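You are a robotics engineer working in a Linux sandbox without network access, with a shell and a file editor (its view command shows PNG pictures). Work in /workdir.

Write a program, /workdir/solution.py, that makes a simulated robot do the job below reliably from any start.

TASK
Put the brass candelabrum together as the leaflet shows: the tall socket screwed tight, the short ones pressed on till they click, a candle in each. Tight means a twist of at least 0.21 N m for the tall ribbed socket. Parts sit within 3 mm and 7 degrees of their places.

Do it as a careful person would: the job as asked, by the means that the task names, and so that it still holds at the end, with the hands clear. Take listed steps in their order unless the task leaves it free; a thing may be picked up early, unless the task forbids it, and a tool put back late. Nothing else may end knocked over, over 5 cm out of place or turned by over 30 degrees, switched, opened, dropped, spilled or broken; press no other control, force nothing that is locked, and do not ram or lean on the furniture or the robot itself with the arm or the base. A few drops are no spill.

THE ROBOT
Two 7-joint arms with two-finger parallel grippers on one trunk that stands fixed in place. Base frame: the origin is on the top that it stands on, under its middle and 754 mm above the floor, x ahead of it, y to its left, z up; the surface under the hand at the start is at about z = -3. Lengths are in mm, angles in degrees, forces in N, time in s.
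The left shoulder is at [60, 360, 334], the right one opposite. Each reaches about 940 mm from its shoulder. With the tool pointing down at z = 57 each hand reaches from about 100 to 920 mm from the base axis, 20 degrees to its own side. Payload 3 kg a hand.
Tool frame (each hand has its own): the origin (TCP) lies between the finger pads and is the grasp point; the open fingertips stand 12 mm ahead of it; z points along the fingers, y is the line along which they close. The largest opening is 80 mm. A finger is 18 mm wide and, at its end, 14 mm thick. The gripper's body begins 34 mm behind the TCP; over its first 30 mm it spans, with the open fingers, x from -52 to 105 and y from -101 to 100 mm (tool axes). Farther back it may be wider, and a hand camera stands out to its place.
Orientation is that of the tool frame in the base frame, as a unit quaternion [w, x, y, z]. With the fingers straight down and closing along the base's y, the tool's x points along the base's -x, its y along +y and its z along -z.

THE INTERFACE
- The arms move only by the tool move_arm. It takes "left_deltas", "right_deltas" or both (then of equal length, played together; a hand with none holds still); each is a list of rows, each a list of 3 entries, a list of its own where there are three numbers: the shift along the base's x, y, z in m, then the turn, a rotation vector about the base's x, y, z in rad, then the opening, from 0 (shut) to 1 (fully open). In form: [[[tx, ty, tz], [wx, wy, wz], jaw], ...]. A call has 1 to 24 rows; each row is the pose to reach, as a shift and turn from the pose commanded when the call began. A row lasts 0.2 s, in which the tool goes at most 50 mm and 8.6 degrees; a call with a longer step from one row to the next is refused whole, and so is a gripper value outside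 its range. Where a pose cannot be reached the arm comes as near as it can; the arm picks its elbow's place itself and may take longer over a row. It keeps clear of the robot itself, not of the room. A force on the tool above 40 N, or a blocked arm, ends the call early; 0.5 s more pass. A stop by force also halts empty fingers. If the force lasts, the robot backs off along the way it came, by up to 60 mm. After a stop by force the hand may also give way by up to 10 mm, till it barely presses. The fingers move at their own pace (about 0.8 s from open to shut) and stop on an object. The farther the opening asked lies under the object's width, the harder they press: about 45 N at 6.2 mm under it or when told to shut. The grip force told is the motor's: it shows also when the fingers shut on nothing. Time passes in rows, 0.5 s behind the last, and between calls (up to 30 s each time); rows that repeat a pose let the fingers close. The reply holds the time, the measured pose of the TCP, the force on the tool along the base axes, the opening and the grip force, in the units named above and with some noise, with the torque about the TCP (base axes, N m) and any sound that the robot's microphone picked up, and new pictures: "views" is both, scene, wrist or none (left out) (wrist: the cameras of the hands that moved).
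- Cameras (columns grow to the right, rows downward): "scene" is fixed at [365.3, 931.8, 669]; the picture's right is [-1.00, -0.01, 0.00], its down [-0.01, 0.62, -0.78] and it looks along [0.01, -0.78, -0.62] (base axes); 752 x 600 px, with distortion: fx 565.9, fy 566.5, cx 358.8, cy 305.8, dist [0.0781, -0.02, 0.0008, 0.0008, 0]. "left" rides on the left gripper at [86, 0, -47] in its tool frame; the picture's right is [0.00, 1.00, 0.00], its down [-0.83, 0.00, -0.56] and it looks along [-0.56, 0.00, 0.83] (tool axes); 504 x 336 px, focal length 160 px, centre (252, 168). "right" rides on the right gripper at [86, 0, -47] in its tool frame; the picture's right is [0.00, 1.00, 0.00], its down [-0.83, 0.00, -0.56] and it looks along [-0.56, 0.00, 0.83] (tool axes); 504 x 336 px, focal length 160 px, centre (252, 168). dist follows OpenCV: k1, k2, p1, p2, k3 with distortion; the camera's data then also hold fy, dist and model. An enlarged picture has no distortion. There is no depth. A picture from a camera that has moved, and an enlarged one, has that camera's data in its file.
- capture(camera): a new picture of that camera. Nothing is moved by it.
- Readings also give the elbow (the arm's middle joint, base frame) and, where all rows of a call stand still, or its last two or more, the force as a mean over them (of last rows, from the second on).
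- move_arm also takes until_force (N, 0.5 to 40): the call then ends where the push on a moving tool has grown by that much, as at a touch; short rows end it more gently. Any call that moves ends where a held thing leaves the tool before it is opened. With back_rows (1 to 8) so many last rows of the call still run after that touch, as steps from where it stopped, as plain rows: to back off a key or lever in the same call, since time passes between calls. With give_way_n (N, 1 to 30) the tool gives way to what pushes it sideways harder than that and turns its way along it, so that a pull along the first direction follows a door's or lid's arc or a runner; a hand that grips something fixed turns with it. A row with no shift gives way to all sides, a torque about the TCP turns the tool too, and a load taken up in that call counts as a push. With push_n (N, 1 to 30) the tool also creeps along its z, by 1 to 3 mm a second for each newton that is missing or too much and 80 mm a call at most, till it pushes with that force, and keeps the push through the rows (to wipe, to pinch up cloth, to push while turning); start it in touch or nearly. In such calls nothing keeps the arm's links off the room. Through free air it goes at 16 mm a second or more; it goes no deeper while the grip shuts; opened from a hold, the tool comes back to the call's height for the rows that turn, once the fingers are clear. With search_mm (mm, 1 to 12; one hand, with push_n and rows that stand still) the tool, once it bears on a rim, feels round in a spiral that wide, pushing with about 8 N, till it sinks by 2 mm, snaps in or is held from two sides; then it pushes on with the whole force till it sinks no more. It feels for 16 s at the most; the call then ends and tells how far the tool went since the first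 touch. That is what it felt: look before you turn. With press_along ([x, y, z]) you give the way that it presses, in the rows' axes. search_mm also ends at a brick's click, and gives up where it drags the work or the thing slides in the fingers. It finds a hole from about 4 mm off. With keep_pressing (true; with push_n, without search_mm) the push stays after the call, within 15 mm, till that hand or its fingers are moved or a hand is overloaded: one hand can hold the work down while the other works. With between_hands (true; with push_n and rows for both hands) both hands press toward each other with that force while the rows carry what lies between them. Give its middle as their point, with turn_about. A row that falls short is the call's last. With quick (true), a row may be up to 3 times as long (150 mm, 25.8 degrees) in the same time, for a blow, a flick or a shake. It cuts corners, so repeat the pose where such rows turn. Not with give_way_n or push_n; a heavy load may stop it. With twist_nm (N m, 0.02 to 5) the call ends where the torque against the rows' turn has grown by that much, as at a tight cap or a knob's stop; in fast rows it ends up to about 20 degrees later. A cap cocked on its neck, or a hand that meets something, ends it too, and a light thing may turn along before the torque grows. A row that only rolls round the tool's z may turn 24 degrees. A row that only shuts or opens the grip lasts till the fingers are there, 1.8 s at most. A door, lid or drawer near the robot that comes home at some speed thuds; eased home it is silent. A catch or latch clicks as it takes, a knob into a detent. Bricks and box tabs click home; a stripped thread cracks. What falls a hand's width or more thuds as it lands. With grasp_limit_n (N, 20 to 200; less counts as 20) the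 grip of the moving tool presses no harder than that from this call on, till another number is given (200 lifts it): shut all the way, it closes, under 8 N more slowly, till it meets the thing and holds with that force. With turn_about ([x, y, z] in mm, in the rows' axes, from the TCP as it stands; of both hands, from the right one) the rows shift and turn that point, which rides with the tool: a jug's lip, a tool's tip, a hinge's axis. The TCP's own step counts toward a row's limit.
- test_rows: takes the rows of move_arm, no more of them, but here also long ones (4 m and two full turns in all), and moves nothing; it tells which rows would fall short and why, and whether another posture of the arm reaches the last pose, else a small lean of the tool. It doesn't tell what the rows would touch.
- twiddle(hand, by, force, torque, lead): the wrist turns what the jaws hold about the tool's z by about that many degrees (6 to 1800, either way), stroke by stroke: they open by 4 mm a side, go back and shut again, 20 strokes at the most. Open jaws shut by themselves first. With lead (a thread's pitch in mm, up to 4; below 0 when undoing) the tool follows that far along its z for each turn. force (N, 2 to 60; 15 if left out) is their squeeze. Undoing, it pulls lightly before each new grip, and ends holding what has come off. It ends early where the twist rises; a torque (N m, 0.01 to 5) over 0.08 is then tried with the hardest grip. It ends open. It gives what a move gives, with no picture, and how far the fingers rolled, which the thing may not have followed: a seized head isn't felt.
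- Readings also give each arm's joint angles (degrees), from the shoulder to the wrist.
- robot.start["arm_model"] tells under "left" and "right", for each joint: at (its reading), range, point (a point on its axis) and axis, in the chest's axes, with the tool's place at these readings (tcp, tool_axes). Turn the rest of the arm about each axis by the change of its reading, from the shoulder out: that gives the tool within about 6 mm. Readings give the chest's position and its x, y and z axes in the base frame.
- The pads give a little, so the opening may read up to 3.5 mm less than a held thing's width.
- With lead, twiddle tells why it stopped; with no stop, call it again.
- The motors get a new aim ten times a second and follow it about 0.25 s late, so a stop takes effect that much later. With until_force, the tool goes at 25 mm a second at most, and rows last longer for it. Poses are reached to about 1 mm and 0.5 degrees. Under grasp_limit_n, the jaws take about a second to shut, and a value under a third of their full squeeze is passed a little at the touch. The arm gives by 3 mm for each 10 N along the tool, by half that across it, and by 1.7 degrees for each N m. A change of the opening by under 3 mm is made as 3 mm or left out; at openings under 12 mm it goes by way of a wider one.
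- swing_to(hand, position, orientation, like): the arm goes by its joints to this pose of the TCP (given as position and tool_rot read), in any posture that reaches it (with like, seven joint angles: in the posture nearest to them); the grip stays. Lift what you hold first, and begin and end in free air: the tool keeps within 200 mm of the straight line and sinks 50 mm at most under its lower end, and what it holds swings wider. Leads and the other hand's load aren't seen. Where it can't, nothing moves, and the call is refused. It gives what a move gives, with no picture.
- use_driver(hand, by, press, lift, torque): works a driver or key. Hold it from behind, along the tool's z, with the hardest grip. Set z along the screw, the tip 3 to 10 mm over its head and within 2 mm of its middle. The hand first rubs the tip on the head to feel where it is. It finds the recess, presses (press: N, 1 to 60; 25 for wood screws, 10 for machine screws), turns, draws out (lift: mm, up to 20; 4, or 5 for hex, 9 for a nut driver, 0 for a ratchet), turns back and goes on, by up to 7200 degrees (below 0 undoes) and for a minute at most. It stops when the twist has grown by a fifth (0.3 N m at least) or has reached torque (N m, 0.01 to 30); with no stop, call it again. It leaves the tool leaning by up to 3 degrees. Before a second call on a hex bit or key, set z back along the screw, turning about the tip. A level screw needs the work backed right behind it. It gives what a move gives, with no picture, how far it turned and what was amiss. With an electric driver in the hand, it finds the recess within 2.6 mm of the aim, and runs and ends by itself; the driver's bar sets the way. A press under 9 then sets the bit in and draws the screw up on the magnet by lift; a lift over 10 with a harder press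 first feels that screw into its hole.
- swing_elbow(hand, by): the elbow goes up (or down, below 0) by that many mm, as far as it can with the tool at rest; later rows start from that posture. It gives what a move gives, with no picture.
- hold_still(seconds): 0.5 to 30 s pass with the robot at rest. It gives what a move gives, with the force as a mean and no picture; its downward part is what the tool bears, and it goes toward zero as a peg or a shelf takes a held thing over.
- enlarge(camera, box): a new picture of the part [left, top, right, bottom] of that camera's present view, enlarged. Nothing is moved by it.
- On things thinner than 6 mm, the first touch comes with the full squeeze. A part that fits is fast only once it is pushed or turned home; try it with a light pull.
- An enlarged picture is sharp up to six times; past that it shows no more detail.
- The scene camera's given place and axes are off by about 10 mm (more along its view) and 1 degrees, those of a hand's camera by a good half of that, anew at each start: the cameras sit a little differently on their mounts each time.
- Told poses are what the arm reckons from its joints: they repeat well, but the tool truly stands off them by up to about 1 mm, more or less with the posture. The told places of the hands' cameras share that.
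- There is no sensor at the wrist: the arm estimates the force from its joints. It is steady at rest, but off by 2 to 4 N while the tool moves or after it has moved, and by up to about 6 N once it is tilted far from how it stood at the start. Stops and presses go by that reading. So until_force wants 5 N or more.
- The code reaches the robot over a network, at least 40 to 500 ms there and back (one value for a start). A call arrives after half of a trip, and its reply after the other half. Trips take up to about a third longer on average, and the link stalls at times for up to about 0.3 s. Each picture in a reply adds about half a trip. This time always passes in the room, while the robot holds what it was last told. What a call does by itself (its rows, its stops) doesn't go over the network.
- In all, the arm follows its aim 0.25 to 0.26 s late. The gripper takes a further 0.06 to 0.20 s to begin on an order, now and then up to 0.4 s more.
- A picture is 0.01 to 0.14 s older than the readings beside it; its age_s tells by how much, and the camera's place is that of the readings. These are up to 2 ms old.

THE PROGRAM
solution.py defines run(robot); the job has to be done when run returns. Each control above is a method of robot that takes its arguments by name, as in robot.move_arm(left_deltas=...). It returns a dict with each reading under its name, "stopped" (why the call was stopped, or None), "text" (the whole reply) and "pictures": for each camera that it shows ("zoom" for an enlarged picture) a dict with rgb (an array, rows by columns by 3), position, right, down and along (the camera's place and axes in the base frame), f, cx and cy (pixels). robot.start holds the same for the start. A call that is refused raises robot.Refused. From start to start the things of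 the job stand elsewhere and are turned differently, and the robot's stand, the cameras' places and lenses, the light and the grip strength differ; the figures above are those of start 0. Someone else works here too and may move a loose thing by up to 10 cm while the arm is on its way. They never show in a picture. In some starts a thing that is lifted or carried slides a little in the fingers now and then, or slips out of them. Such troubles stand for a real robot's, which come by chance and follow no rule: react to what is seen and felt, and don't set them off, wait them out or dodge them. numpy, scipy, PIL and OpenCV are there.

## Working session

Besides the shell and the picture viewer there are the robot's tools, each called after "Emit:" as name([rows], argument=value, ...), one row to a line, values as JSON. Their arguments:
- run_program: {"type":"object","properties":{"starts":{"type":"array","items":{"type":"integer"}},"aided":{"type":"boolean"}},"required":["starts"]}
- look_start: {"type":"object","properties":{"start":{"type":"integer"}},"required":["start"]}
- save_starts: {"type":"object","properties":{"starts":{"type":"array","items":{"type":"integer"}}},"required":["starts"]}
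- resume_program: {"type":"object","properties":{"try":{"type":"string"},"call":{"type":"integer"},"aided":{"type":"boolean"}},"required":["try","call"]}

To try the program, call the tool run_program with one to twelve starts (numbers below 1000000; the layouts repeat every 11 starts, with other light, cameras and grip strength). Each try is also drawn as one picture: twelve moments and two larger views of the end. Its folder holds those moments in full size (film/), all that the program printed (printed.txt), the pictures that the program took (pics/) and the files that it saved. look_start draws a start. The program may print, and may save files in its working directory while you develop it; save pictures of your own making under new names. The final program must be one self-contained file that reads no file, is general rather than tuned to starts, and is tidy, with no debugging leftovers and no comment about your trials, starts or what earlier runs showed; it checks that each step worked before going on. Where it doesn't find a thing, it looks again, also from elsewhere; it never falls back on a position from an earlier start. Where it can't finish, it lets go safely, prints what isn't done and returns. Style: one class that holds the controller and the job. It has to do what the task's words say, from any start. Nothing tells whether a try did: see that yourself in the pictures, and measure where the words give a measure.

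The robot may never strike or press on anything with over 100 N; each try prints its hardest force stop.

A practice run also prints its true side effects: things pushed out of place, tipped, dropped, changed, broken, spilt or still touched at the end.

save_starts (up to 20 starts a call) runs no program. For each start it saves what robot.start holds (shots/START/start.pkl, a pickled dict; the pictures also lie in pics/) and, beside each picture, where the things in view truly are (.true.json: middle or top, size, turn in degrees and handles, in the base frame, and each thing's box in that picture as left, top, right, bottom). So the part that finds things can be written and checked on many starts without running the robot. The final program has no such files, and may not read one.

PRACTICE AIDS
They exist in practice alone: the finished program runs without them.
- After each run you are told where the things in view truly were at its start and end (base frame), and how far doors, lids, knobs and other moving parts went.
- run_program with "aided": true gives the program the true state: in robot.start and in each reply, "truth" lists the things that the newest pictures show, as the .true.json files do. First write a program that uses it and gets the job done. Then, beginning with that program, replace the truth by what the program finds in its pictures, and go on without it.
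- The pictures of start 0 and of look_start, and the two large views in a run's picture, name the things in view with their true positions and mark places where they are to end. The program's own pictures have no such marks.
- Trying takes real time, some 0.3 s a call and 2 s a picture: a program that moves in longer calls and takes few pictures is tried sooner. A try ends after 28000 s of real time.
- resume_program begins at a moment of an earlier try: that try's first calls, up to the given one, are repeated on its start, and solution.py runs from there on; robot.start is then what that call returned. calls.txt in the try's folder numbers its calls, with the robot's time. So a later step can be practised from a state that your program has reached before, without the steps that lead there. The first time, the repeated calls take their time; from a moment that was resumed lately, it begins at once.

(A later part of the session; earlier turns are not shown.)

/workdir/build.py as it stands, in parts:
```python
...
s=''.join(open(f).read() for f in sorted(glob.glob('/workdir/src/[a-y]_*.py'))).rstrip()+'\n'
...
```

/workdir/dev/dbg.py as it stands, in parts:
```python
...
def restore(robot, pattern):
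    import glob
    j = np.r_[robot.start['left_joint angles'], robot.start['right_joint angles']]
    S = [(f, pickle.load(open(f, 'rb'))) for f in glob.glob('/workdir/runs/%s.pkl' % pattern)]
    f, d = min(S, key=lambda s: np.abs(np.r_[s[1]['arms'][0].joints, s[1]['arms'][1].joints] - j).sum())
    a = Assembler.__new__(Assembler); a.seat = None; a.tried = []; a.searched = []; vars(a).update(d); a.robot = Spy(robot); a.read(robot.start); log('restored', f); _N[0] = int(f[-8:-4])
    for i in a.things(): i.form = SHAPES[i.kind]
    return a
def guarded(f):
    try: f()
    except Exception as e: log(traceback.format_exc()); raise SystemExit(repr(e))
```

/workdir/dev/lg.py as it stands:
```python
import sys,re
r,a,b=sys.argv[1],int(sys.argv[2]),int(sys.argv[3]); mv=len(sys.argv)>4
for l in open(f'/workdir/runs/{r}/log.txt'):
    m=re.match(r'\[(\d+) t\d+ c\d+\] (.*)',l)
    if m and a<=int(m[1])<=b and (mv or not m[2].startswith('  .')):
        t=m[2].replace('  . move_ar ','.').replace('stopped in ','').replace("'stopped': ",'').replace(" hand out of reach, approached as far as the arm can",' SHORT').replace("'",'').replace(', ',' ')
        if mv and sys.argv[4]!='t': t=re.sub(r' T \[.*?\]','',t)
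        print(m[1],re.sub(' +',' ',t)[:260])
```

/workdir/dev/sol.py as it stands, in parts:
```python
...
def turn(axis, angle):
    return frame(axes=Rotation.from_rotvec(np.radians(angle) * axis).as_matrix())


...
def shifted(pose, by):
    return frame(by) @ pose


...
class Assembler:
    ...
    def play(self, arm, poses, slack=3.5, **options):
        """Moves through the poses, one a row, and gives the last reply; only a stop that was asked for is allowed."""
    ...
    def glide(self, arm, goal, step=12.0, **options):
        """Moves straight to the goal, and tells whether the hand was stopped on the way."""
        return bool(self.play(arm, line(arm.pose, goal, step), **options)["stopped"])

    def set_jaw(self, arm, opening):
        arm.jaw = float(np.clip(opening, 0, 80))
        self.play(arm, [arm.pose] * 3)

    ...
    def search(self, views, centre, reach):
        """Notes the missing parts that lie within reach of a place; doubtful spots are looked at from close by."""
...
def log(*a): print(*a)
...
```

```bash
cd /workdir && sed -n 1,177p src/b_shapes.py
```

```text
# ------------------------------------------------------------------------------------ shapes
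# A thing's own frame stands in the middle of its underside, with z up.


def box(low, high, pose=np.eye(4)):
    low, high = np.array(low, float), np.array(high, float)
    return pose @ frame((low + high) / 2), np.abs(high - low) / 2


def shape(*profiles, at=None, boxes=(), rods=(), lines=()):
    """Turned bodies (radius, height pairs, standing at x = at), boxes, round rods and drawn lines."""
    lathes = [(x * X, tuple(profile)) for x, profile in zip(at or [0] * len(profiles), profiles)]
    extremes = [o + (s * r, s * r, z) for o, profile in lathes for r, z in profile for s in (-1, 1)]
    extremes += [carry(pose, half * s) for pose, half in boxes for s in product((-1, 1), repeat=3)]
    extremes += [end + s * radius for *ends, radius in rods for end in ends for s in (-1, 1)]
    extremes += [end for ends in lines for end in ends]
    low, high = np.min(extremes, 0), np.max(extremes, 0)
    return Record(lathes=lathes, boxes=boxes, rods=rods, lines=np.array(lines), middle=(low + high) / 2,
                  half=(high - low) / 2, height=high[2], radius=high[1])


TUBE = np.array([(16, 0, 8), (27, 0, 8.5), (41, 0, 21), (48, 0, 23.3), (55, 0, 21), (70, 0, 9), (88, 0, 9)])
SQUARE_HOLE = np.array([(5.3, 5.3, 16), (-5.3, 5.3, 16), (-5.3, -5.3, 16), (5.3, -5.3, 16)])
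BOSS = [(0, 2), (11.9, 2), (11.9, 16), (3.9, 16), (3.9, 27), (2.85, 29.5), (0, 29.5)]
NECK = [(0, 13), (4.25, 13), (4.25, 0), (12, 0), (12, 8), (15, 14)]
CANDLE = [(0, 0), (10.35, 0), (10.35, 88), (3, 100), (0, 100)]
RACK_HOLES = (-104, -52, 0, 52, 104)
RACK = box((-130, -20, 20), (130, 20, 23))
SHAPES = {
    "foot": shape([(0, 0), (74.6, 0), (74.6, 9.7), (63, 14), (31, 20), (21.8, 30), (0, 30)],
                  [(0, 149), (4.9, 149), (3.9, 158), (3.9, 173.3), (3, 175), (0, 175)],
                  boxes=[box((-5, -5, 30), (5, 5, 150))]),
    "column": shape([(7.6, 0), (18.8, 0), (18.8, 5), (12.8, 9), (17.4, 23), (17.4, 35), (10.9, 60.5), (16, 65),
                     (16, 70), (7.6, 70), (7.6, 0)]),
    "arm": shape([(5.3, 0), (16, 0), (16, 16), (5.3, 16)], BOSS, BOSS, at=(0, -100, 100),
                 rods=[(a * (s, 1, 1), b * (s, 1, 1), 4.5) for a, b in zip(TUBE, TUBE[1:]) for s in (-1, 1)],
                 lines=list(zip(SQUARE_HOLE, np.roll(SQUARE_HOLE, 1, 0)))),
    "ball": shape([(7.6, 0), (13, 0), (18.4, 7.4), (18.4, 22.6), (13, 30), (7.6, 30), (7.6, 0)]),
    "pan": shape([(4.45, 0), (22, 0), (22, 9), (20, 9), (20, 3), (4.45, 3), (4.45, 0)]),
    "tall socket": shape(NECK + [(16.6, 14), (16.6, 30), (15, 30), (15, 56), (12.1, 56), (11, 52), (11, 32), (0, 32)]),
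    "short socket": shape(NECK + [(15, 40), (12.1, 40), (11, 36), (11, 16), (0, 16)]),
    "candle": shape(CANDLE),
    "tray": shape(boxes=[box((-134.6, -134.6, 0), (134.6, 134.6, 10))]),
    "rack": shape(boxes=[RACK, box((-130, -20, 0), (-120, 20, 20)), box((120, -20, 0), (130, 20, 20))]),
    "full rack": shape(*[CANDLE] * 5, at=RACK_HOLES, boxes=[RACK]),
    "leaflet": shape(boxes=[box((0, -210, 0), (2, 210, 297), turn(Y, 31))]),
    "leaflet room": shape(boxes=[box((-4, -215, 0), (150, 215, 312), turn(Y, 28.5))]),
    "table": shape(boxes=[box((-500, -1200, -60), (1300, 1200, 0))]),
    "clutter": shape(boxes=[box((-600, -300, 0), (600, 300, 310))]),
    "arm base": shape([(0, 0), (78, 0), (78, 45), (64, 140), (64, 334), (0, 334)],
                      boxes=[box((-155, -97, 0), (15, 97, 25)), box((-155, -82, 0), (0, 82, 60))]),
    "arm guard": shape([(0, 0), (96, 0), (96, 334), (0, 334)]),
    "post": shape([(0, 0), (57, 0), (57, 50), (46, 85), (0, 85)], boxes=[box((-135, -34, 78), (77, 34, 111))],
                  rods=[(107 * Z, 900 * Z - 200 * X, 25)]),
    "finger": shape(boxes=[box((-9.5, 0, -5.5), (9.5, 15, 12)), box((-10.5, 11, -36), (10.5, 27, -20)),
                           box((-10, 3, -32), (10, 12, -7), turn(X, 30)), box((-16, -45, -90), (16, 100, -33))]),
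    "finger edges": shape(lines=[((8.8, 0.5, -5.5), (8.8, 8.5, -5.5)), ((-8.8, 0.5, -5.4), (-8.8, 7.5, -5.4)),
                                 ((8.8, 9.1, -5.5), (8.8, 9.4, 7.5)), ((8.7, 14.2, -5.5), (8.7, 14.2, 7.5)),
                                 ((8, 8.1, -5.5), (-8.8, 8.1, -5.5)), ((8.7, 15.6, -5.6), (9.3, 25.4, -22)),
                                 ((8.7, 8.3, -5.7), (9.3, 17.5, -22.2))]),
}


@lru_cache(None)
def distance_table(profile):
    """Signed distances to a profile, in cells of 0.25 mm that reach 40 mm beyond it."""
    points = np.array(profile, float)
    solid = np.zeros((int(points[:, 1].max() + 80) * 4, int(points[:, 0].max() + 40) * 4), np.uint8)
    cv2.fillPoly(solid, [np.round((points + (0, 40)) * 4).astype(np.int32)], 1)
    outside, inside = (cv2.distanceTransform(m, cv2.DIST_L2, cv2.DIST_MASK_PRECISE) for m in (1 - solid, solid))
    return (outside - np.maximum(inside - 1, 0)) / 4


def rod_distance(points, a, b):
    along = np.clip((points - a) @ (b - a) / max((b - a) @ (b - a), 1e-9), 0, 1)
    return np.linalg.norm(points - a - along[..., None] * (b - a), axis=-1)


def distance(form, points):
    """Signed distance from points (in its own frame) to a shape."""
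    nearest = np.full(points.shape[:-1], np.inf)
    for origin, profile in form.lathes:
        table, p = distance_table(profile), points - origin
        out, up = np.hypot(p[..., 0], p[..., 1]) * 4, (p[..., 2] + 40) * 4
        column, row = np.minimum(out, table.shape[1] - 1), np.clip(up, 0, table.shape[0] - 1)
        beyond = np.hypot(out - column, up - row) / 5
        nearest = np.minimum(nearest, table[(row + 0.5).astype(int), (column + 0.5).astype(int)] + beyond)
    for pose, half in form.boxes:
        out = np.abs((points - pose[:3, 3]) @ pose[:3, :3]) - half
        nearest = np.minimum(nearest, np.linalg.norm(np.maximum(out, 0), axis=-1) + np.minimum(out.max(-1), 0))
    for a, b, radius in form.rods:
        nearest = np.minimum(nearest, rod_distance(points, a, b) - radius)
    return nearest


def lathe_edges(profile, eye, step):
    """Rims and outlines that a turned body may show to an eye, as runs of (points, tangents)."""
    corners = np.array(profile, float)
    along = unit(np.diff(corners, axis=0))
    normals = along[:, ::-1] * (1, -1)
    away, bearing = max(np.hypot(eye[0], eye[1]), 1e-6), np.arctan2(eye[1], eye[0])
    for i, ((r, z), normal) in enumerate(zip(corners, normals)):
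        if i or profile[0] == profile[-1]:
            angles = np.linspace(-np.pi, np.pi, max(10, int(2 * np.pi * r / step)), endpoint=False)
            before, after = (n[0] * (away * np.cos(angles) - r) + n[1] * (eye[2] - z) > 0
                             for n in (normals[i - 1], normal))
            sharp, convex = normals[i - 1] @ normal < 0.77, along[i - 1] @ normal > 0
            if convex:
                angles = angles[before | after if sharp else before ^ after] + bearing
                c, s = np.cos(angles), np.sin(angles)
                yield np.c_[r * c, r * s, z + 0 * c], np.c_[-s, c, 0 * c]
        if normal[0] > 0.05:
            cosine = (r - normal[1] * (eye[2] - z) / normal[0]) / away
            for side in (-1, 1) if abs(cosine) < 1 else ():
                angle = bearing + side * np.arccos(cosine)
                plane = np.array([(np.cos(angle), np.sin(angle), 0), Z])
                yield straight_edge(corners[i] @ plane, corners[i + 1] @ plane, step)


def straight_edge(a, b, step):
    points = spaced(a, b, step)
    return points, np.tile(unit(np.subtract(b, a)), (len(points), 1))


def edges(form, eye, step):
    """Points and tangents of all edges of a shape for an eye, hidden or not, in the shape's frame."""
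    runs = [(p + origin, t) for origin, profile in form.lathes for p, t in lathe_edges(profile, eye - origin, step)]
    runs += [straight_edge(a, b, step) for a, b in form.lines]
    for a, b, radius in form.rods:
        aside = radius * unit(np.cross(b - a, eye - a))
        runs += [straight_edge(a + s * aside, b + s * aside, step) for s in (-1, 1)]
    for (pose, half), axis, signs in product(form.boxes, range(3), product((-1, 1), repeat=2)):
        ends = [carry(pose, half * np.roll((s, *signs), axis)) for s in (-1, 1)]
        if np.max((eye - ends[0]) @ pose[:3, :3] * np.roll((0, *signs), axis)) > 0:
            runs.append(straight_edge(*ends, step))
    return tuple(np.concatenate(part) for part in zip(*runs))


def thing(kind, pose):
    return Record(key=object(), kind=kind, form=SHAPES[kind], pose=pose)


def middle(item):
    return carry(item.pose, item.form.middle)


def room(points, things, enough=100.0):
    """Distance from each point to the nearest of the things, or enough where it is more."""
    flat = points.reshape(-1, 3)
    limit = np.broadcast_to(enough, points.shape[:-1]).ravel()
    nearest = limit.astype(float)
    for item in things:
        centre, extent = middle(item), np.abs(item.pose[:3, :3]) @ item.form.half
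        near = np.flatnonzero(np.abs(flat[:, 1] - centre[1]) < extent[1] + limit)
        near = near[(np.abs(flat[near] - centre) - extent).max(1) < limit[near]]
        if len(near):
            nearest[near] = np.minimum(nearest[near], distance(item.form, carry(inverse(item.pose), flat[near])))
    return nearest.reshape(points.shape[:-1])


def hidden(points, eye, things):
    """Which of the points have one of the things between them and the eye."""
    covered = np.zeros(len(points), bool)
    rays, lengths = unit(eye - points), np.linalg.norm(eye - points, axis=1)
    for item in things:
        start = (points - item.pose[:3, 3]) @ item.pose[:3, :3]
        way = rays @ item.pose[:3, :3] + 1e-9
        low, high = ((item.form.middle + s * item.form.half - start) / way for s in (-1, 1))
        near = np.maximum(np.minimum(low, high).max(1), 1.0)
        far = np.minimum(np.maximum(low, high).min(1), lengths)
        test = np.flatnonzero((far > near) & ~covered)
        if len(test):
            steps = np.linspace(near[test], far[test], 28, axis=1)
            covered[test] = distance(item.form, start[test, None] + steps[..., None] * way[test, None]).min(1) < -0.3
    return covered
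```

```bash
cd /workdir && python3 dev/lg.py 027_start23 905 1180 | grep -v identify | grep -E "plan|TROUBLE|refit|gone|accepted"| cut -c1-200; echo; python3 dev/lg.py 027_start40 800 1130 | grep -v identify | cut -c1-200; python3 dev/lg.py 027_start40 825 845 m | cut -c1-200
```

```text
915 plan short socket left 31.6 [ 100.08 -147.75 12.68] z [-0.05 0.05 -1. ] x [-0.78 0.63 0.07] lean 105 to [439.84 505.24 16.22] [ 0.71 -0.71 0. ]
922 TROUBLE the short socket is not where it was
951 gone short socket [ 84.08 -217.2 7.22]
962 accepted
971 accepted
980 plan short socket left 31.7 [ 305.46 -261.58 19.35] z [ 0.25 -0.07 -0.97] x [ 0.93 -0.27 0.26] lean 105 to [439.84 505.24 16.22] [ 0.71 -0.71 0. ]
990 refit [-0.09 1.01 -0.5 0.01 0.03 -0.08]
1006 plan short socket left 18.0 [462.55 482.53 18.34] z [-0.5 0.5 -0.71] x [-0.5 0.5 0.71] lean 45 to [437.87 387.35 1.12] [0. 0. 1.]
1012 refit [-1.09 0.28 -0.32 -0.03 -0.03 -0.37]
1025 plan short socket left 4.4 [437.87 387.35 34.12] z [ 0. -0. -1.] x [ 0.26 0.97 -0. ] lean 0 to [299.12 45.72 110.4 ] [-0. 0. 1.]
1030 refit [-0.02 0.74 -0.1 -0.02 0.05 0. ]
1072 plan short socket left 33.2 [ 75.71 -189.1 13.81] z [-0.17 -0.2 -0.97] x [ 0.62 0.74 -0.26] lean 180 to [439.84 505.24 16.22] [ 0.71 -0.71 0. ]
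1072 plan short socket left 30.0 [ 67.98 -181.62 13.44] z [-0.19 -0.13 -0.97] x [ 0.75 -0.66 -0.06] lean 90 to [439.84 505.24 16.22] [ 0.71 -0.71 0. ]
1078 refit [ 0.87 0.46 -1.13 0.05 0.06 0.19]
1102 plan short socket left 17.7 [462.55 482.53 18.34] z [-0.5 0.5 -0.71] x [-0.5 0.5 0.71] lean 45 to [437.87 387.35 1.12] [0. 0. 1.]
1107 refit [0.03 1.38 0.29 0.01 0.01 0.02]
1120 plan short socket right 4.8 [437.32 386.8 34.02] z [ 0.18 0.18 -0.97] x [0.68 0.68 0.26] lean 15 to [157.4 22.29 126.4 ] [0. 0. 1.]
1129 refit [1.32 0.66 0.75 0.02 0.02 0. ]
1175 TROUBLE no short socket can be grasped

806 refit [ 0.09 0.63 -1.38 0. 0.01 -0. ]
810 bring 1.5 [292.44 47.01 163.6 ] [ 0. 0. -1.] [-0.34 -0.94 -0. ]
822 grip [0.83 0.79 0.42] [ 1.05 -0.05 -0.91 -0.02 -0.07 0. ]
822 aim 0.70 [-0.24 0.23 -0.37]
822 aim 0.78 [ 0.06 0.47 -0.62]
824 off [-0.04 0.24 14.63 -0.01 0.11 0.09]
825 end [-0.14 -0.26 6.23 0.22 -0.01 -0.16]
839 check short socket 0.29 [ 0.51 -1.67 9.42 -1.23 0.52 0.01]
848 check short socket 0.26 [-0.29 2.21 0.78 2.06 0.7 -0.01]
857 check short socket 0.22 [ 1.58 0.54 1.41 1.7 -0.53 -0.01]
866 check short socket 0.27 [ 1.51 -0.96 12.91 -2.02 -1.36 0. ]
866 TROUBLE the short socket does not sit in its place
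866 ===== trouble
895 foot 0.38 [-1.77 -0.53 0.28]
929 doubt [389.8 -59.9 13.31] 0.47
942 doubt [ 389.8 -110.9 13.31] 0.46
1011 doubt [467. 477. 3.36] 0.78
1022 doubt [ 392. -273. 13.31] 0.54
1022 accepted
1022 ===== short socket
1031 check pan 0.77 [-4.24 -1.77 -0.17 -0. -0.13 -0.02]
1031 plan short socket left 31.2 [ 313.85 -231.16 27.05] z [ 0.25 0.07 -0.97] x [-0.93 -0.26 -0.26] lean 180 to [ 193.06 -113.11 20.3 ] [0.71 0.71 0. ]
1040 refit [-1.33 -0.26 0.46 -0.04 -0.01 -0.66]
1044 bring 3.0 [207.51 -99.92 26.59] [-0.18 0.19 -0.97] [ 0.68 -0.68 -0.26]
1052 down [ 0.69 -0.08 3.11 -0.05 -0.21 -0.43]
1054 plan short socket left 17.5 [215.34 -90.84 22.9 ] z [-0.35 -0.35 -0.87] x [ 0.61 0.61 -0.5 ] lean 60 to [358.54 364.7 5.22] [0. 0. 1.]
1060 refit [-0.72 1.35 0.01 -0.02 0.02 -0.72]
1064 bring 4.4 [360.76 364.48 36.62] [-0.84 -0.23 -0.5 ] [-0.48 -0.13 0.87]
1070 grip [1.02 0.97 0.98] [ 0.34 0.09 0.04 0.05 -0.49 0.09]
1072 down [-0.04 -0.04 0.37 -0. 0.12 -0.07]
1074 plan short socket right 3.4 [358.54 364.7 38.22] z [-0. 0. -1.] x [ 0.71 -0.71 -0. ] lean 0 to [292.51 47.35 129.97] [-0. 0. 1.]
1082 refit [-0.57 0.67 -1.02 0.02 -0.01 0. ]
1086 bring 1.9 [291.59 47.22 163.66] [-0.01 0. -1. ] [ 0.58 0.82 -0. ]
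1098 grip [0.87 0.83 0.83] [ 0.34 -0.44 -0.33 0.23 0.13 -0. ]
1098 aim 0.70 [-4.3 -1.74 -0.26]
1098 aim 0.82 [-4.1 -1.1 -0.54]
1100 off [-0.1 0. 13.61 -0.29 -0.31 -0.05]
1101 end [-0.1 0. 6.51 -0.04 0.21 -0.05]
1115 check short socket 0.81 [-4. -1.51 0.49 -2.28 1.6 0.01]
1115 ===== short socket
1127 check pan 0.82 [ 1.23 -0.26 0.12 0.12 -0.01 0. ]
1127 TROUBLE no short socket can be grasped
1127 ===== trouble
825 .r 8 {until_force: 7} [292.6 48.3 168.3] F [-1.0 0.2 -2.1] o 29.9 23.4 [ 23 3 37 143 -4 34 -7] {row 6 (right hand): touch}
825 end [-0.14 -0.26 6.23 0.22 -0.01 -0.16]
826 .r 6 {push_n: 10 press_along: [0 0 -1]} [292.7 48.4 167.2] F [-2.7 -2.3 7.3] o 29.9 23.4 [ 23 4 37 143 -4 34 -7] 
827 .r 6 {push_n: 14 press_along: [0 0 -1]} [292.9 49.4 166.6] F [-1.9 -1.8 10.9] o 29.9 23.1 [ 23 4 37 143 -4 34 -7] 
828 .r 6 {push_n: 18 press_along: [0 0 -1]} [293.0 49.5 166.1] F [-3.1 -4.5 16.6] o 29.9 22.9 [ 23 4 37 143 -4 34 -7] 
829 .r 6 {push_n: 22 press_along: [0 0 -1]} [293.2 49.7 162.1] F [-4.3 -3.7 18.2] o 29.6 22.9 [ 23 4 36 143 -5 33 -6] {heard: snap}
830 .r 6 {push_n: 3 press_along: [0 0 -1]} [292.9 49.1 161.9] F [-0.5 2.9 1.0] o 29.6 23.4 [ 23 4 36 143 -5 33 -6] 
831 .r 3 [293.8 47.7 161.5] F [-0.2 -3.4 -2.6] o 38.0 0.0 [ 23 4 36 143 -5 33 -6] 
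832 .r 4 [292.5 48.7 191.1] F [-3.6 1.4 -3.5] o 38.7 0.0 [ 23 0 37 143 0 37 -10] {heard: pop}
834 .r 3 [262.3 59.2 190.0] F [-0.6 0.0 -2.7] o 38.7 0.0 [ 25 -1 39 144 1 37 -7] 
837 .r 6 [323.2 37.5 191.7] F [-3.6 0.0 -4.1] o 38.7 0.0 [ 22 1 35 141 0 38 -13] 
839 .r 3 [291.9 48.5 191.5] F [-1.7 -1.6 -3.3] o 38.7 0.1 [ 24 -1 37 143 0 37 -10] 
839 check short socket 0.29 [ 0.51 -1.67 9.42 -1.23 0.52 0.01]
841 .r 16 [398.5 -12.8 181.0] F [-1.5 1.8 -6.8] o 38.7 0.0 [ 10 20 21 122 41 76 37] 
843 .r 3 [413.5 15.2 181.1] F [1.3 0.5 -6.0] o 38.7 0.2 [ 12 24 21 116 40 76 40] 
```

```bash
cd /workdir && ls runs/027_start40 runs/027_start40/film; ls runs/027_start40/dbg | grep -E "^08[2-4]" ; sed -n '825,842p' runs/027_start40/calls.txt | cut -c1-250; cat dev/dv.py; grep -c "pop" runs/02[67]*/log.txt; grep -H "thud" runs/027*/log.txt | cut -c1-200
```

```text
runs/027_start40:
calls.txt
dbg
film
film.png
log.txt
pics
printed.txt
solution.py
state

runs/027_start40/film:
00_0s.png
01_83s.png
02_118s.png
03_195s.png
04_313s.png
05_487s.png
06_726s.png
07_994s.png
08_1228s.png
09_1514s.png
10_1770s.png
11_2132s.png
0822_076_grip_short_socket.jpg
0822_076_grip_short_socket.pkl
0822_077_aim_short_socket.jpg
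0822_077_aim_short_socket.pkl
0839_078_check_short_socket.jpg
0839_078_check_short_socket.pkl
0848_079_check_short_socket.jpg
0848_079_check_short_socket.pkl
825 1380.1 s move_arm
826 1381.9 s move_arm
827 1383.7 s move_arm
828 1385.5 s move_arm
829 1387.3 s move_arm
830 1389.1 s move_arm
831 1391.1 s move_arm
832 1392.5 s move_arm
833 1392.6 s test_rows
834 1393.8 s move_arm
835 1393.9 s enlarge
836 1394.1 s test_rows
837 1395.9 s move_arm
838 1396.0 s enlarge
839 1397.3 s move_arm
840 1398.1 s test_rows
841 1401.9 s move_arm
842 1402.0 s test_rows
import sys,glob; sys.path.insert(0,'/workdir'); import mont, numpy as np
from PIL import Image
ims=[]
for p in sys.argv[1:]:
    r,n=p.split(':')
    for f in sorted(glob.glob(f'/workdir/runs/{r}/dbg/*{n}*.jpg')):
        im=np.array(Image.open(f)); w=504 if len(im)<400 else 1512; print(f[14:])
        ims+=[np.array(Image.fromarray(im[:,i:i+w]).resize((504,336) if w==504 else (756,336))) for i in range(0,im.shape[1],w)]
mont.mont(ims,'/workdir/v/a.png',3 if max(i.shape[1] for i in ims)==504 else 2, 1 if len(ims)<7 else .75)
runs/026_start27/log.txt:0
runs/026_start29/log.txt:0
runs/027_start22/log.txt:0
runs/027_start23/log.txt:0
runs/027_start24/log.txt:0
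runs/027_start25/log.txt:0
runs/027_start26/log.txt:0
runs/027_start28/log.txt:1
runs/027_start30/log.txt:0
runs/027_start31/log.txt:1
runs/027_start32/log.txt:0
runs/027_start38/log.txt:0
runs/027_start40/log.txt:1
runs/027_start23/log.txt:[265 t396 c96]   . move_ar r 13  [296.5, 285.6, 147.2] F [1.9, 1.8, 1.0] T [-0.22, 0.13, -0.02] o 0.0 24.3 [58 40 12 87  3 60 55] {'stopped': 'stopped in row 5 (right hand): t
runs/027_start28/log.txt:[816 t1212 c164]   . move_ar r 19  [429.7, -660.1, 420.6] F [1.0, -3.9, -0.8] T [0.55, 0.05, -0.19] o 38.6 0.1 [-21 -16 -16 122  -4  74   5] {'heard': 'thud'}
runs/027_start31/log.txt:[125 t156 c83]   . move_ar l 16  [428.7, 245.0, 222.7] F [0.3, 1.2, 0.4] T [-0.02, 0.1, -0.03] o 0.0 21.0 [  2   1   8 134  14  79  17] {'stopped': 'stopped in row 11 (left ha
runs/027_start31/log.txt:[276 t302 c118]   . move_ar l 23  [423.7, 205.5, 232.9] F [-0.5, 1.9, 0.5] T [-0.18, 0.18, -0.09] o 0.0 0.0 [ 11 -12   6 146  19  58   7] {'stopped': 'stopped in row 6 (left h
runs/027_start40/log.txt:[1020 t1583 c197]   . move_ar r 6  [438.3, -304.8, 176.8] F [-2.1, 1.7, -3.1] T [0.01, 0.04, 0.05] o 38.7 0.0 [ 12 -10  -4 155   0  40   8] {'heard': 'thud'}
```

```bash
cd /workdir && python3 dev/dv.py 027_start40:0839 027_start40:0848; grep -B9 -A1 pop runs/027_start28/log.txt runs/027_start31/log.txt -h | sed 's/  \. move_ar//' | cut -c1-230; python3 dev/lg.py 027_start40 826 833 t
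```

```text
027_start40/dbg/0839_078_check_short_socket.jpg
027_start40/dbg/0848_079_check_short_socket.jpg
[633 t1036 c140] off [ 0.61 -0.01 14.35 -0.16  0.14  0.3 ]
[634 t1038 c140]  r 8 {'until_force': 7} [140.8, 167.0, 148.7] F [-0.2, -2.1, -2.4] T [0.18, -0.16, 0.15] o 29.7 25.3 [ 74  14   7 130  -2  36 -24] {'stopped': 'stopped in row 7 (right hand): touch'}
[634 t1038 c140] end [ 0.21  0.39  6.05 -0.14 -0.02  0.05]
[635 t1040 c140]  r 6 {'push_n': 10, 'press_along': [0, 0, -1]} [140.9, 167.2, 147.8] F [-1.0, -7.0, 9.7] T [0.03, -0.2, 0.09] o 29.7 24.2 [ 74  14   7 130  -2  36 -24] 
[636 t1041 c140]  r 6 {'push_n': 14, 'press_along': [0, 0, -1]} [140.8, 167.3, 147.7] F [-1.7, -6.5, 13.4] T [0.0, -0.11, 0.06] o 29.7 25.1 [ 74  14   7 130  -2  36 -24] 
[637 t1043 c140]  r 6 {'push_n': 18, 'press_along': [0, 0, -1]} [141.0, 167.3, 146.9] F [-2.3, -8.7, 17.4] T [-0.04, -0.16, 0.05] o 29.7 24.5 [ 74  14   7 130  -2  36 -24] 
[638 t1045 c140]  r 6 {'push_n': 22, 'press_along': [0, 0, -1]} [140.8, 167.5, 143.6] F [-2.2, -8.1, 16.2] T [0.02, -0.06, 0.17] o 29.7 25.5 [ 74  15   7 130  -3  35 -24] {'heard': 'snap'}
[639 t1047 c140]  r 6 {'push_n': 3, 'press_along': [0, 0, -1]} [140.8, 167.3, 143.6] F [-1.6, -0.8, 2.0] T [0.26, -0.07, 0.16] o 29.7 25.0 [ 74  15   7 131  -2  35 -24] 
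[640 t1048 c140]  r 3  [142.6, 167.4, 142.5] F [2.1, -2.0, -3.9] T [0.39, -0.31, 0.08] o 37.6 0.0 [ 74  15   7 130  -3  35 -24] 
[641 t1050 c140]  r 4  [141.0, 166.6, 172.3] F [-3.0, -5.3, -3.2] T [0.36, -0.3, -0.15] o 38.6 0.1 [ 74  11   8 130  -2  39 -24] {'heard': 'pop'}
[643 t1051 c140]  r 3  [110.2, 157.6, 171.7] F [-0.3, -3.3, -1.2] T [0.38, -0.01, 0.01] o 38.6 0.0 [ 75  10   9 133  -2  38 -21] 
--
[1303 t1896 c286] off [-0.37 -0.12 13.54  0.13 -0.26 -0.29]
[1304 t1898 c286]  r 8 {'until_force': 7} [380.8, 254.4, 165.3] F [0.5, 2.2, -0.3] T [-0.31, 0.0, 0.28] o 29.4 26.9 [ 32  43  38  91 -30  56 -40] {'stopped': 'stopped in row 7 (right hand): touch'}
[1304 t1898 c286] end [-0.27 -0.02  5.94  0.31  0.03  0.22]
[1305 t1900 c286]  r 6 {'push_n': 10, 'press_along': [0, 0, -1]} [380.8, 254.5, 165.2] F [-1.2, -1.8, 8.6] T [-0.43, 0.05, 0.27] o 29.4 26.9 [ 32  43  38  91 -30  56 -40] 
[1306 t1901 c286]  r 6 {'push_n': 14, 'press_along': [0, 0, -1]} [381.0, 254.6, 164.1] F [-1.6, -1.7, 12.3] T [-0.25, 0.12, 0.0] o 29.4 27.2 [ 32  43  38  91 -30  56 -40] 
[1307 t1903 c286]  r 6 {'push_n': 18, 'press_along': [0, 0, -1]} [381.0, 254.4, 161.2] F [-3.0, -3.5, 13.7] T [-0.31, -0.06, 0.27] o 29.4 26.7 [ 32  43  38  91 -30  56 -40] 
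[1308 t1905 c286]  r 6 {'push_n': 22, 'press_along': [0, 0, -1]} [381.1, 255.0, 159.1] F [-3.1, -4.6, 19.6] T [-0.36, 0.11, 0.12] o 29.4 27.7 [ 32  43  38  91 -30  56 -40] {'heard': 'snap'}
[1309 t1907 c286]  r 6 {'push_n': 3, 'press_along': [0, 0, -1]} [381.0, 254.9, 159.2] F [0.0, 3.0, 2.8] T [-0.14, -0.01, 0.14] o 29.1 26.8 [ 32  43  38  91 -30  56 -40] 
[1310 t1908 c286]  r 3  [381.9, 254.5, 158.7] F [2.9, 3.3, 1.3] T [-0.26, -0.06, 0.17] o 37.4 0.0 [ 32  43  37  91 -30  56 -40] 
[1311 t1910 c286]  r 4  [381.5, 254.4, 188.4] F [-0.4, -0.3, -1.0] T [-0.34, -0.02, -0.07] o 38.2 0.0 [ 32  41  39  90 -28  59 -41] {'heard': 'pop'}
[1313 t1911 c286]  r 3  [353.1, 238.1, 188.3] F [-0.1, 1.1, 0.2] T [-0.36, 0.0, 0.2] o 38.2 0.0 [ 30  36  40  98 -27  56 -39] 
826 .r 6 {push_n: 10 press_along: [0 0 -1]} [292.7 48.4 167.2] F [-2.7 -2.3 7.3] T [0.03 -0.07 0.26] o 29.9 23.4 [ 23 4 37 143 -4 34 -7] 
827 .r 6 {push_n: 14 press_along: [0 0 -1]} [292.9 49.4 166.6] F [-1.9 -1.8 10.9] T [0.13 0.0 0.26] o 29.9 23.1 [ 23 4 37 143 -4 34 -7] 
828 .r 6 {push_n: 18 press_along: [0 0 -1]} [293.0 49.5 166.1] F [-3.1 -4.5 16.6] T [0.15 0.03 0.28] o 29.9 22.9 [ 23 4 37 143 -4 34 -7] 
829 .r 6 {push_n: 22 press_along: [0 0 -1]} [293.2 49.7 162.1] F [-4.3 -3.7 18.2] T [0.0 -0.03 0.27] o 29.6 22.9 [ 23 4 36 143 -5 33 -6] {heard: snap}
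830 .r 6 {push_n: 3 press_along: [0 0 -1]} [292.9 49.1 161.9] F [-0.5 2.9 1.0] T [0.09 -0.16 0.27] o 29.6 23.4 [ 23 4 36 143 -5 33 -6] 
831 .r 3 [293.8 47.7 161.5] F [-0.2 -3.4 -2.6] T [0.19 -0.3 0.21] o 38.0 0.0 [ 23 4 36 143 -5 33 -6] 
832 .r 4 [292.5 48.7 191.1] F [-3.6 1.4 -3.5] T [-0.04 -0.4 0.01] o 38.7 0.0 [ 23 0 37 143 0 37 -10] {heard: pop}
```

View /workdir/v/a.png

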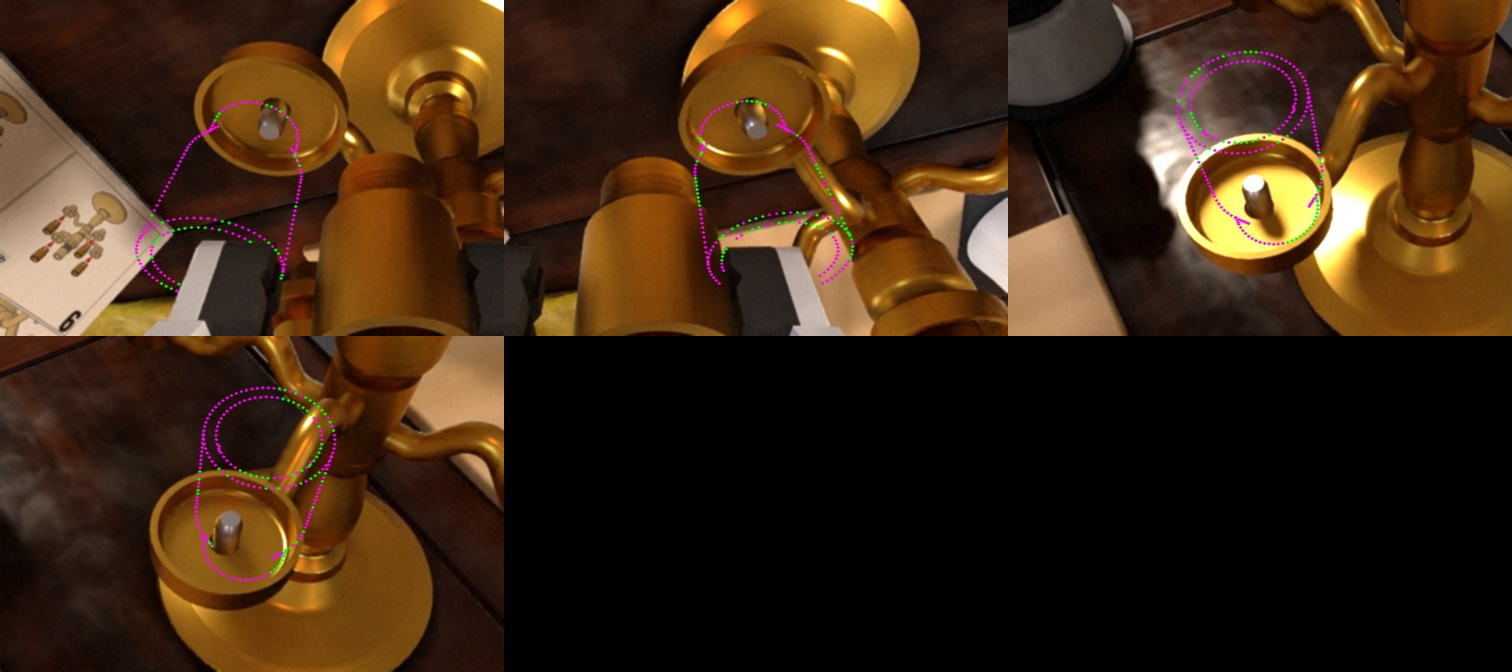

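```bash
cd /workdir && cat > dev/q2.py <<'E'
import re,glob,numpy as np
np.set_printoptions(precision=1,suppress=True,linewidth=200)
for f in sorted(glob.glob('/workdir/runs/0*/log.txt')):
    L=[l for l in open(f)]
    rows=[]
    for i,l in enumerate(L):
        if "'push_n': 3," in l and i+2<len(L):
            def P(l):
                m=re.search(r'(\[[-\d., ]*\]) F (\[[^\]]*\]) T (\[[^\]]*\]) o (\S+) (\S+)',l)
                return [np.array(eval(x)) for x in m.groups()] if m else None
            z,a,b,c=P(L[i-1]),P(l),P(L[i+1]),P(L[i+2])
            if not(a and b and c and z): continue
            br=[x for x in L[:i] if '] bring' in x][-1:]
            zz=re.findall(r'\[([-\d. ]+)\]',br[0]) if br else None
            gr=[x for x in L[:i] if '] grip' in x][-1:]
            g=re.findall(r'\[([-\d. ]+)\]',gr[0])[-1] if gr else ''
            tz=np.array(zz[1].split(),float) if zz else np.zeros(3)
            print(f[14:26].ljust(12),l[1:5],'tilt %2.0f'%np.degrees(np.arccos(min(1,-tz[2]))),'o',z[3],a[3],'g',a[4],'short %.1f %.1f'%(a[3]+9-b[3],a[3]+9-c[3]),'shift %.1f'%np.linalg.norm((b[0]-a[0])[:2]),'dz %.1f'%(b[0]-a[0])[2],'dF %.1f'%np.linalg.norm((b[1]-a[1])[:2]),'POP'*('pop' in L[i+1]+L[i+2]))
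E
python3 dev/q2.py > v/q2.txt; wc -l v/q2.txt; grep -E "^02[67]" v/q2.txt; grep -c "tilt  0" v/q2.txt; grep POP v/q2.txt | wc -l
```

```text
62 v/q2.txt
026_start27/ 612  tilt  0 o 29.4 29.4 g 33.5 short -0.4 -0.4 shift 0.2 dz -0.9 dF 0.7 
026_start27/ 718  tilt  0 o 29.8 29.8 g 33.7 short 0.0 0.0 shift 0.1 dz 0.0 dF 2.8 
026_start27/ 819  tilt  0 o 29.8 29.8 g 34.0 short 0.0 0.0 shift 0.0 dz 0.0 dF 0.7 
026_start27/ 968  tilt  0 o 29.8 29.8 g 33.8 short 0.0 0.0 shift 0.6 dz -0.6 dF 3.4 
026_start29/ 697  tilt  0 o 29.8 29.8 g 29.2 short -0.2 -0.2 shift 0.1 dz -1.1 dF 2.8 
026_start29/ 772  tilt  0 o 29.8 29.8 g 29.0 short 0.0 0.0 shift 0.0 dz 0.0 dF 5.7 
026_start29/ 865  tilt  0 o 29.8 29.8 g 29.4 short 0.0 0.0 shift 0.0 dz 0.0 dF 0.6 
026_start29/ 1009 tilt  0 o 29.8 29.8 g 28.9 short -0.2 -0.2 shift 0.0 dz -0.4 dF 0.5 
027_start22/ 694  tilt 14 o 29.8 29.8 g 35.0 short 0.0 0.0 shift 1.0 dz -1.0 dF 2.9 
027_start22/ 786  tilt  0 o 29.4 29.4 g 34.5 short -0.4 -0.4 shift 1.1 dz -1.2 dF 2.2 
027_start22/ 879  tilt  0 o 29.4 29.4 g 35.0 short -0.4 -0.4 shift 0.1 dz -0.9 dF 0.9 
027_start22/ 975  tilt  0 o 29.4 29.4 g 34.9 short 0.0 0.0 shift 0.0 dz 0.0 dF 2.7 
027_start23/ 896  tilt 14 o 29.7 29.7 g 31.1 short -0.2 -0.2 shift 0.2 dz -0.4 dF 0.8 
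027_start23/ 1054 tilt  0 o 29.1 29.1 g 30.9 short 0.0 0.0 shift 0.0 dz -0.1 dF 3.5 
027_start23/ 1154 tilt 14 o 29.4 29.4 g 30.7 short 0.0 0.0 shift 0.1 dz 0.0 dF 2.6 
027_start25/ 678  tilt  0 o 29.4 29.4 g 25.5 short 0.0 0.0 shift 0.0 dz 0.0 dF 2.7 
027_start25/ 771  tilt  0 o 29.4 29.4 g 26.1 short 0.0 0.0 shift 0.1 dz 0.0 dF 5.0 
027_start25/ 909  tilt  0 o 29.4 29.4 g 25.7 short 0.0 0.0 shift 0.1 dz 0.0 dF 3.6 
027_start26/ 814  tilt  0 o 29.4 29.4 g 30.1 short -0.1 -0.1 shift 0.7 dz -1.7 dF 2.0 
027_start26/ 906  tilt  0 o 29.1 29.1 g 29.3 short 0.1 0.1 shift 1.1 dz -1.1 dF 3.5 
027_start26/ 997  tilt  0 o 29.4 29.4 g 29.7 short -0.1 -0.1 shift 0.1 dz 0.0 dF 2.5 
027_start26/ 1097 tilt 14 o 29.9 29.9 g 30.3 short 0.2 0.2 shift 0.1 dz -0.1 dF 2.6 
027_start28/ 639  tilt  0 o 29.7 29.7 g 25.0 short 1.1 0.1 shift 1.8 dz -1.1 dF 3.9 POP
027_start28/ 896  tilt  0 o 29.0 29.0 g 25.1 short 0.0 0.0 shift 0.0 dz 0.0 dF 4.0 
027_start28/ 1035 tilt  0 o 29.7 29.7 g 24.3 short -0.2 -0.2 shift 0.1 dz 0.0 dF 2.8 
027_start30/ 657  tilt  0 o 29.4 29.4 g 41.8 short -0.2 -0.2 shift 1.1 dz 0.2 dF 2.9 
027_start30/ 896  tilt  0 o 29.1 29.1 g 41.8 short 0.0 0.0 shift 0.0 dz 0.0 dF 3.5 
027_start30/ 1114 tilt  0 o 29.1 29.1 g 42.1 short 0.0 0.0 shift 0.6 dz -0.9 dF 3.0 
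027_start30/ 1266 tilt  0 o 30.0 30.0 g 42.2 short 0.1 0.1 shift 0.1 dz -1.2 dF 0.8 
027_start31/ 850  tilt  0 o 29.9 29.9 g 26.7 short -0.1 -0.1 shift 0.5 dz -0.9 dF 0.4 
027_start31/ 990  tilt  0 o 29.1 29.1 g 26.6 short 0.1 0.1 shift 0.0 dz 0.0 dF 3.0 
027_start31/ 1073 tilt  0 o 29.4 29.4 g 26.3 short -0.1 -0.1 shift 0.1 dz -0.9 dF 0.6 
027_start31/ 1309 tilt  0 o 29.4 29.1 g 26.8 short 0.7 -0.1 shift 1.0 dz -0.5 dF 2.9 POP
027_start31/ 1446 tilt  0 o 29.1 29.1 g 26.7 short 0.1 0.1 shift 0.0 dz 0.0 dF 2.1 
027_start32/ 740  tilt  0 o 29.8 29.8 g 38.7 short 0.0 0.0 shift 0.5 dz -0.3 dF 3.6 
027_start32/ 877  tilt 14 o 30.0 30.0 g 39.5 short 0.0 0.0 shift 0.7 dz -0.5 dF 3.9 
027_start32/ 970  tilt  0 o 29.8 29.8 g 39.4 short -0.2 -0.2 shift 0.3 dz -0.3 dF 3.3 
027_start32/ 1138 tilt  0 o 29.3 29.3 g 39.0 short -0.1 -0.1 shift 0.1 dz -0.9 dF 2.9 
027_start38/ 790  tilt  0 o 29.5 29.5 g 30.3 short 0.0 0.0 shift 0.1 dz 0.0 dF 0.2 
027_start38/ 896  tilt  0 o 30.0 30.0 g 31.2 short -0.1 -0.1 shift 0.1 dz 0.0 dF 0.6 
027_start38/ 983  tilt  0 o 29.4 29.4 g 31.1 short 0.0 0.0 shift 0.1 dz 0.0 dF 3.9 
027_start38/ 1121 tilt  0 o 29.0 29.0 g 31.1 short 0.1 0.1 shift 0.0 dz -0.1 dF 0.3 
027_start40/ 663  tilt 16 o 29.1 29.1 g 22.9 short 0.1 0.1 shift 0.0 dz 0.0 dF 3.6 
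027_start40/ 737  tilt  0 o 29.1 29.1 g 22.7 short 0.1 0.1 shift 0.0 dz 0.0 dF 2.7 
027_start40/ 830  tilt  0 o 29.6 29.6 g 23.4 short 0.6 -0.1 shift 1.7 dz -0.4 dF 6.3 POP
027_start40/ 1106 tilt  0 o 29.1 29.1 g 23.1 short 0.1 0.1 shift 0.1 dz -0.1 dF 2.5 
42
3
```

```bash
cd /workdir && cat dev/dbg.py && cat dev/t_x.py && cat build.py && cat dev/pv.py
```

```text
import pickle, time, os, sys, traceback
np.set_printoptions(precision=2, suppress=True, linewidth=250, legacy="1.25")
_L = open('log.txt', 'w'); _N = [0, 0.0, 0]
def log(*a): print('[%d t%.0f c%.0f]' % (_N[0], _N[1], time.process_time()), *a, file=_L, flush=True)
def bare(v): return Record(**{k: x for k, x in vars(v).items() if k not in ('arm', 'fields', 'blinds')}, hand=v.arm.name, blinds=[(b.kind, b.pose) for b in v.blinds])
def show(tag, views, group, others=(), within=None):
    os.makedirs('dbg', exist_ok=True); ims = []
    for view in views:
        im = np.clip(view.rgb * 1.3, 0, 255).astype(np.uint8)
        for it in group:
            s = scan_edges(it, view, list(others) + list(group), 1.0, within)
            if not s: continue
            u, v, _ = project(view, s.points)
            for a, b, c in zip(u, v, support(s)): cv2.circle(im, (int(a * 16), int(b * 16)), 14, (0, 255, 0) if c > .4 else (255, 0, 255), -1, cv2.LINE_AA, 4)
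        ims.append(im)
    if not ims: return
    h = max(i.shape[0] for i in ims); _N[2] += 1
    name = 'dbg/%04d_%03d_%s' % (_N[0], _N[2], tag.replace(' ', '_'))
    cv2.imwrite(name + '.jpg', np.hstack([np.pad(i, ((0, h - len(i)), (0, 0), (0, 0))) for i in ims])[..., ::-1])
    if h < 400: pickle.dump(dict(views=[Record(**dict(vars(bare(v)), rgb=cv2.imencode('.jpg', v.rgb, [1, 97])[1])) for v in views], group=[(t.kind, t.pose) for t in group], others=[(t.kind, t.pose) for t in others], within=within), open(name + '.pkl', 'wb'))
class Spy:
    def __init__(s, r): s.r = r; s.start = r.start; s.Refused = r.Refused; s.truth = r.start.get('truth')
    def __getattr__(s, name):
        def f(**k):
            try: r = getattr(s.r, name)(**k)
            except s.Refused as e: log('REFUSED', name, e); raise
            finally: _N[0] += 1
            _N[1] = r.get('time_s', _N[1])
            e = {a: str(b).split('; the commanded')[0].replace('the force on the tool changed by as much as was asked', 'touch') for a, b in r.items() if not a.startswith(('left_', 'right_', 'chest')) and a not in ('text', 'truth', 'pictures', 'time_s') and not a.startswith('stopped in') and 'times;' not in a and 'allow' not in a and a != 'stops so far' and b is not None}
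            h = k.get('hand') or ('left' if 'left_deltas' in k else 'right')
            if h + '_position' in r:
                rows = k.get(h + '_deltas', [])
                log('  .', name[:7], h[0], len(rows), {a: b for a, b in k.items() if 'deltas' not in a and a != 'hand'} or '', r[h + '_position'], 'F', r[h + '_force'], 'T', r[h + '_ft_torque'], 'o', r[h + '_opening'], r[h + '_grasp_force'], np.round(r[h + '_joint angles']).astype(int), e or '')
            elif name == 'test_rows' and any('short' in a for a in e): log('  . test', str(e)[:200])
            return r
        return f
log({k: v for k, v in os.environ.items() if 'THREADS' in k})
def save(a, tag):
    os.makedirs('state', exist_ok=True); log('=====', tag)
    pickle.dump({k: v for k, v in vars(a).items() if k != 'robot'}, open('state/%04d.pkl' % _N[0], 'wb'))
def restore(robot, pattern):
    import glob
    j = np.r_[robot.start['left_joint angles'], robot.start['right_joint angles']]
    S = [(f, pickle.load(open(f, 'rb'))) for f in glob.glob('/workdir/runs/%s.pkl' % pattern)]
    f, d = min(S, key=lambda s: np.abs(np.r_[s[1]['arms'][0].joints, s[1]['arms'][1].joints] - j).sum())
    a = Assembler.__new__(Assembler); a.seat = None; a.tried = []; a.searched = []; vars(a).update(d); a.robot = Spy(robot); a.read(robot.start); log('restored', f); _N[0] = int(f[-8:-4])
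    for i in a.things(): i.form = SHAPES[i.kind]
    return a
def guarded(f):
    try: f()
    except Exception as e: log(traceback.format_exc()); raise SystemExit(repr(e))
def run(robot):
    a = restore(robot, '017_start22/state/*')
    c = robot.enlarge(camera='scene', box=[0,0,752,600])['pictures']['zoom']; d = np.array((347,8,160)) - c['position']; u, v = (int(o + 566 * (d @ c[k]) / (d @ c['along'])) for o, k in ((365, 'right'), (303, 'down')))
    def T(tag):
        out = [(t['centre'], t['tilt']) for t in robot.enlarge(camera='scene', box=[u-36,v-30,u+36,v+30]).get('truth', []) if 'socket' in t['name'] and abs(t['centre'][0] - 347) < 15 and abs(t['centre'][1] - 9) < 15]
        log('T', tag, out); return out and (out[0][1] > 1 or out[0][0][2] > 147.5)
    old = a.play
    def play(arm, poses, **k):
        try: return old(arm, poses, **k)
        except RuntimeError: return {'stopped': 1}
    a.play = play
    def go():
        br = [t for t in a.built if t.kind == 'arm'][1]
        seat = Record(kind='short socket', guide=br, pose=br.pose @ frame((100, 0, 19))); seat.tip = carry(seat.pose, 10.5 * Z); seat.targets = [seat.pose]
        arm = a.fetch(seat.kind, seat.targets)
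        a.read(a.robot.swing_elbow(hand=arm.name, by=200))
        a.insert(arm, seat); T('before')
        down = dict(press_along=[0, 0, -1])
        def grab(x, y, yaw=72):
            arm.jaw = 42
            a.travel(arm, pointing((x, y, 200), yaw, 0)); a.glide(arm, pointing((x, y, 160), yaw, 0), 4, until_force=8); a.set_jaw(arm, 0)
        def free():
            a.set_jaw(arm, 42); a.glide(arm, shifted(arm.pose, 35 * Z), 8)
        def fix():
            grab(347.8, 8.5); T('gripped')
            for f in (18, 30, 3): a.play(arm, [arm.pose] * 10, push_n=f, **down)
            free(); T('fixed')
        def pull():
            grab(408.5, 199)
            for k in range(8):
                r = a.play(arm, line(arm.pose, shifted(arm.pose, 1.5 * Z), 0.5))
                if r.get('heard'): break
            T('pulled')
            a.glide(arm, shifted(arm.pose, -6 * Z), 1, until_force=5)
        a.clicked = False; a.press(arm); bad = T('A'); a.let_go(arm); a.loose.pop()
        if bad: fix()
        for mode in 'BCBCAC':
            pull(); a.clicked = False
            if mode == 'C':
                free(); a.set_jaw(arm, 0); a.glide(arm, pointing((408.5, 199, 178), 72, 0), 2, until_force=5)
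            if mode == 'A': a.press(arm)
            for k in range(12):
                if not a.clicked: a.play(arm, line(arm.pose, shifted(arm.pose, -1.2 * Z), 0.3))
            a.play(arm, [arm.pose] * 6, push_n=3, **down)
            bad = T(mode); free()
            if bad: fix()
    guarded(go)
def save(*a): pass
import glob,sys,re
s=''.join(open(f).read() for f in sorted(glob.glob('/workdir/src/[a-y]_*.py'))).rstrip()+'\n'
open('/workdir/dev/sol.py','w').write(s+'\n\ndef log(*a): print(*a)\ndef show(*a,**k): pass\nsave=show\n')
if sys.argv[1:]:
    for extra in sys.argv[1:]: s+='\n\n'+open(extra).read()
else: s=re.sub(r'.*#D\n','',s)
open('/workdir/solution.py','w').write(s)
import sys,glob,os; sys.path.insert(0,'/workdir'); import mont, numpy as np
from PIL import Image
r='/workdir/runs/'+sys.argv[1]
e=[int(l.split()[0]) for l in open(r+'/calls.txt') if l.split()[-1]=='enlarge']
F=sorted(glob.glob(r+'/pics/*zoom.png'),key=lambda f:int(os.path.basename(f).split('_')[0])); e=e[len(e)-len(F):]
ims=[np.array(Image.open(F[e.index(int(n))]).convert('RGB')) for n in sys.argv[2:]]
mont.mont(ims,'/workdir/v/a.png',3,1 if len(ims)<7 else .75)
```

```bash
cd /workdir && cat > dev/t_x.py <<'E'
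def run(robot):
    a = restore(robot, '027_start28/state/0572'); arm = a.arms[1]; arm.jaw = 0; _N[0] = 639
    def T(tag):
        r = a.robot.enlarge(camera='right', box=[162, 150, 342, 270])
        cv2.imwrite('p_%d_%s.png' % (_N[0], tag), r['pictures']['zoom']['rgb'][..., ::-1])
        log('T', tag, [(t['name'], t['centre'], t['tilt']) for t in r.get('truth', []) if 'short' in t['name'] and t['centre'][2] > 100 or 'foot' in t['name']])
    def go():
        T('held')
        a.set_jaw(arm, 38.7); T('open')
        a.play(arm, [arm.pose] * 5); T('wait')
        a.set_jaw(arm, 0); T('shut')
        a.set_jaw(arm, 38.7); T('open2')
        a.glide(arm, arm.pose @ turn(Z, 12)); T('turn')
        a.glide(arm, shifted(arm.pose, 6 * Z), 0.5, until_force=6); T('up')
    guarded(go)
def save(*a): pass
E
python3 build.py dev/dbg.py dev/t_x.py
```

```text
(no output)
```

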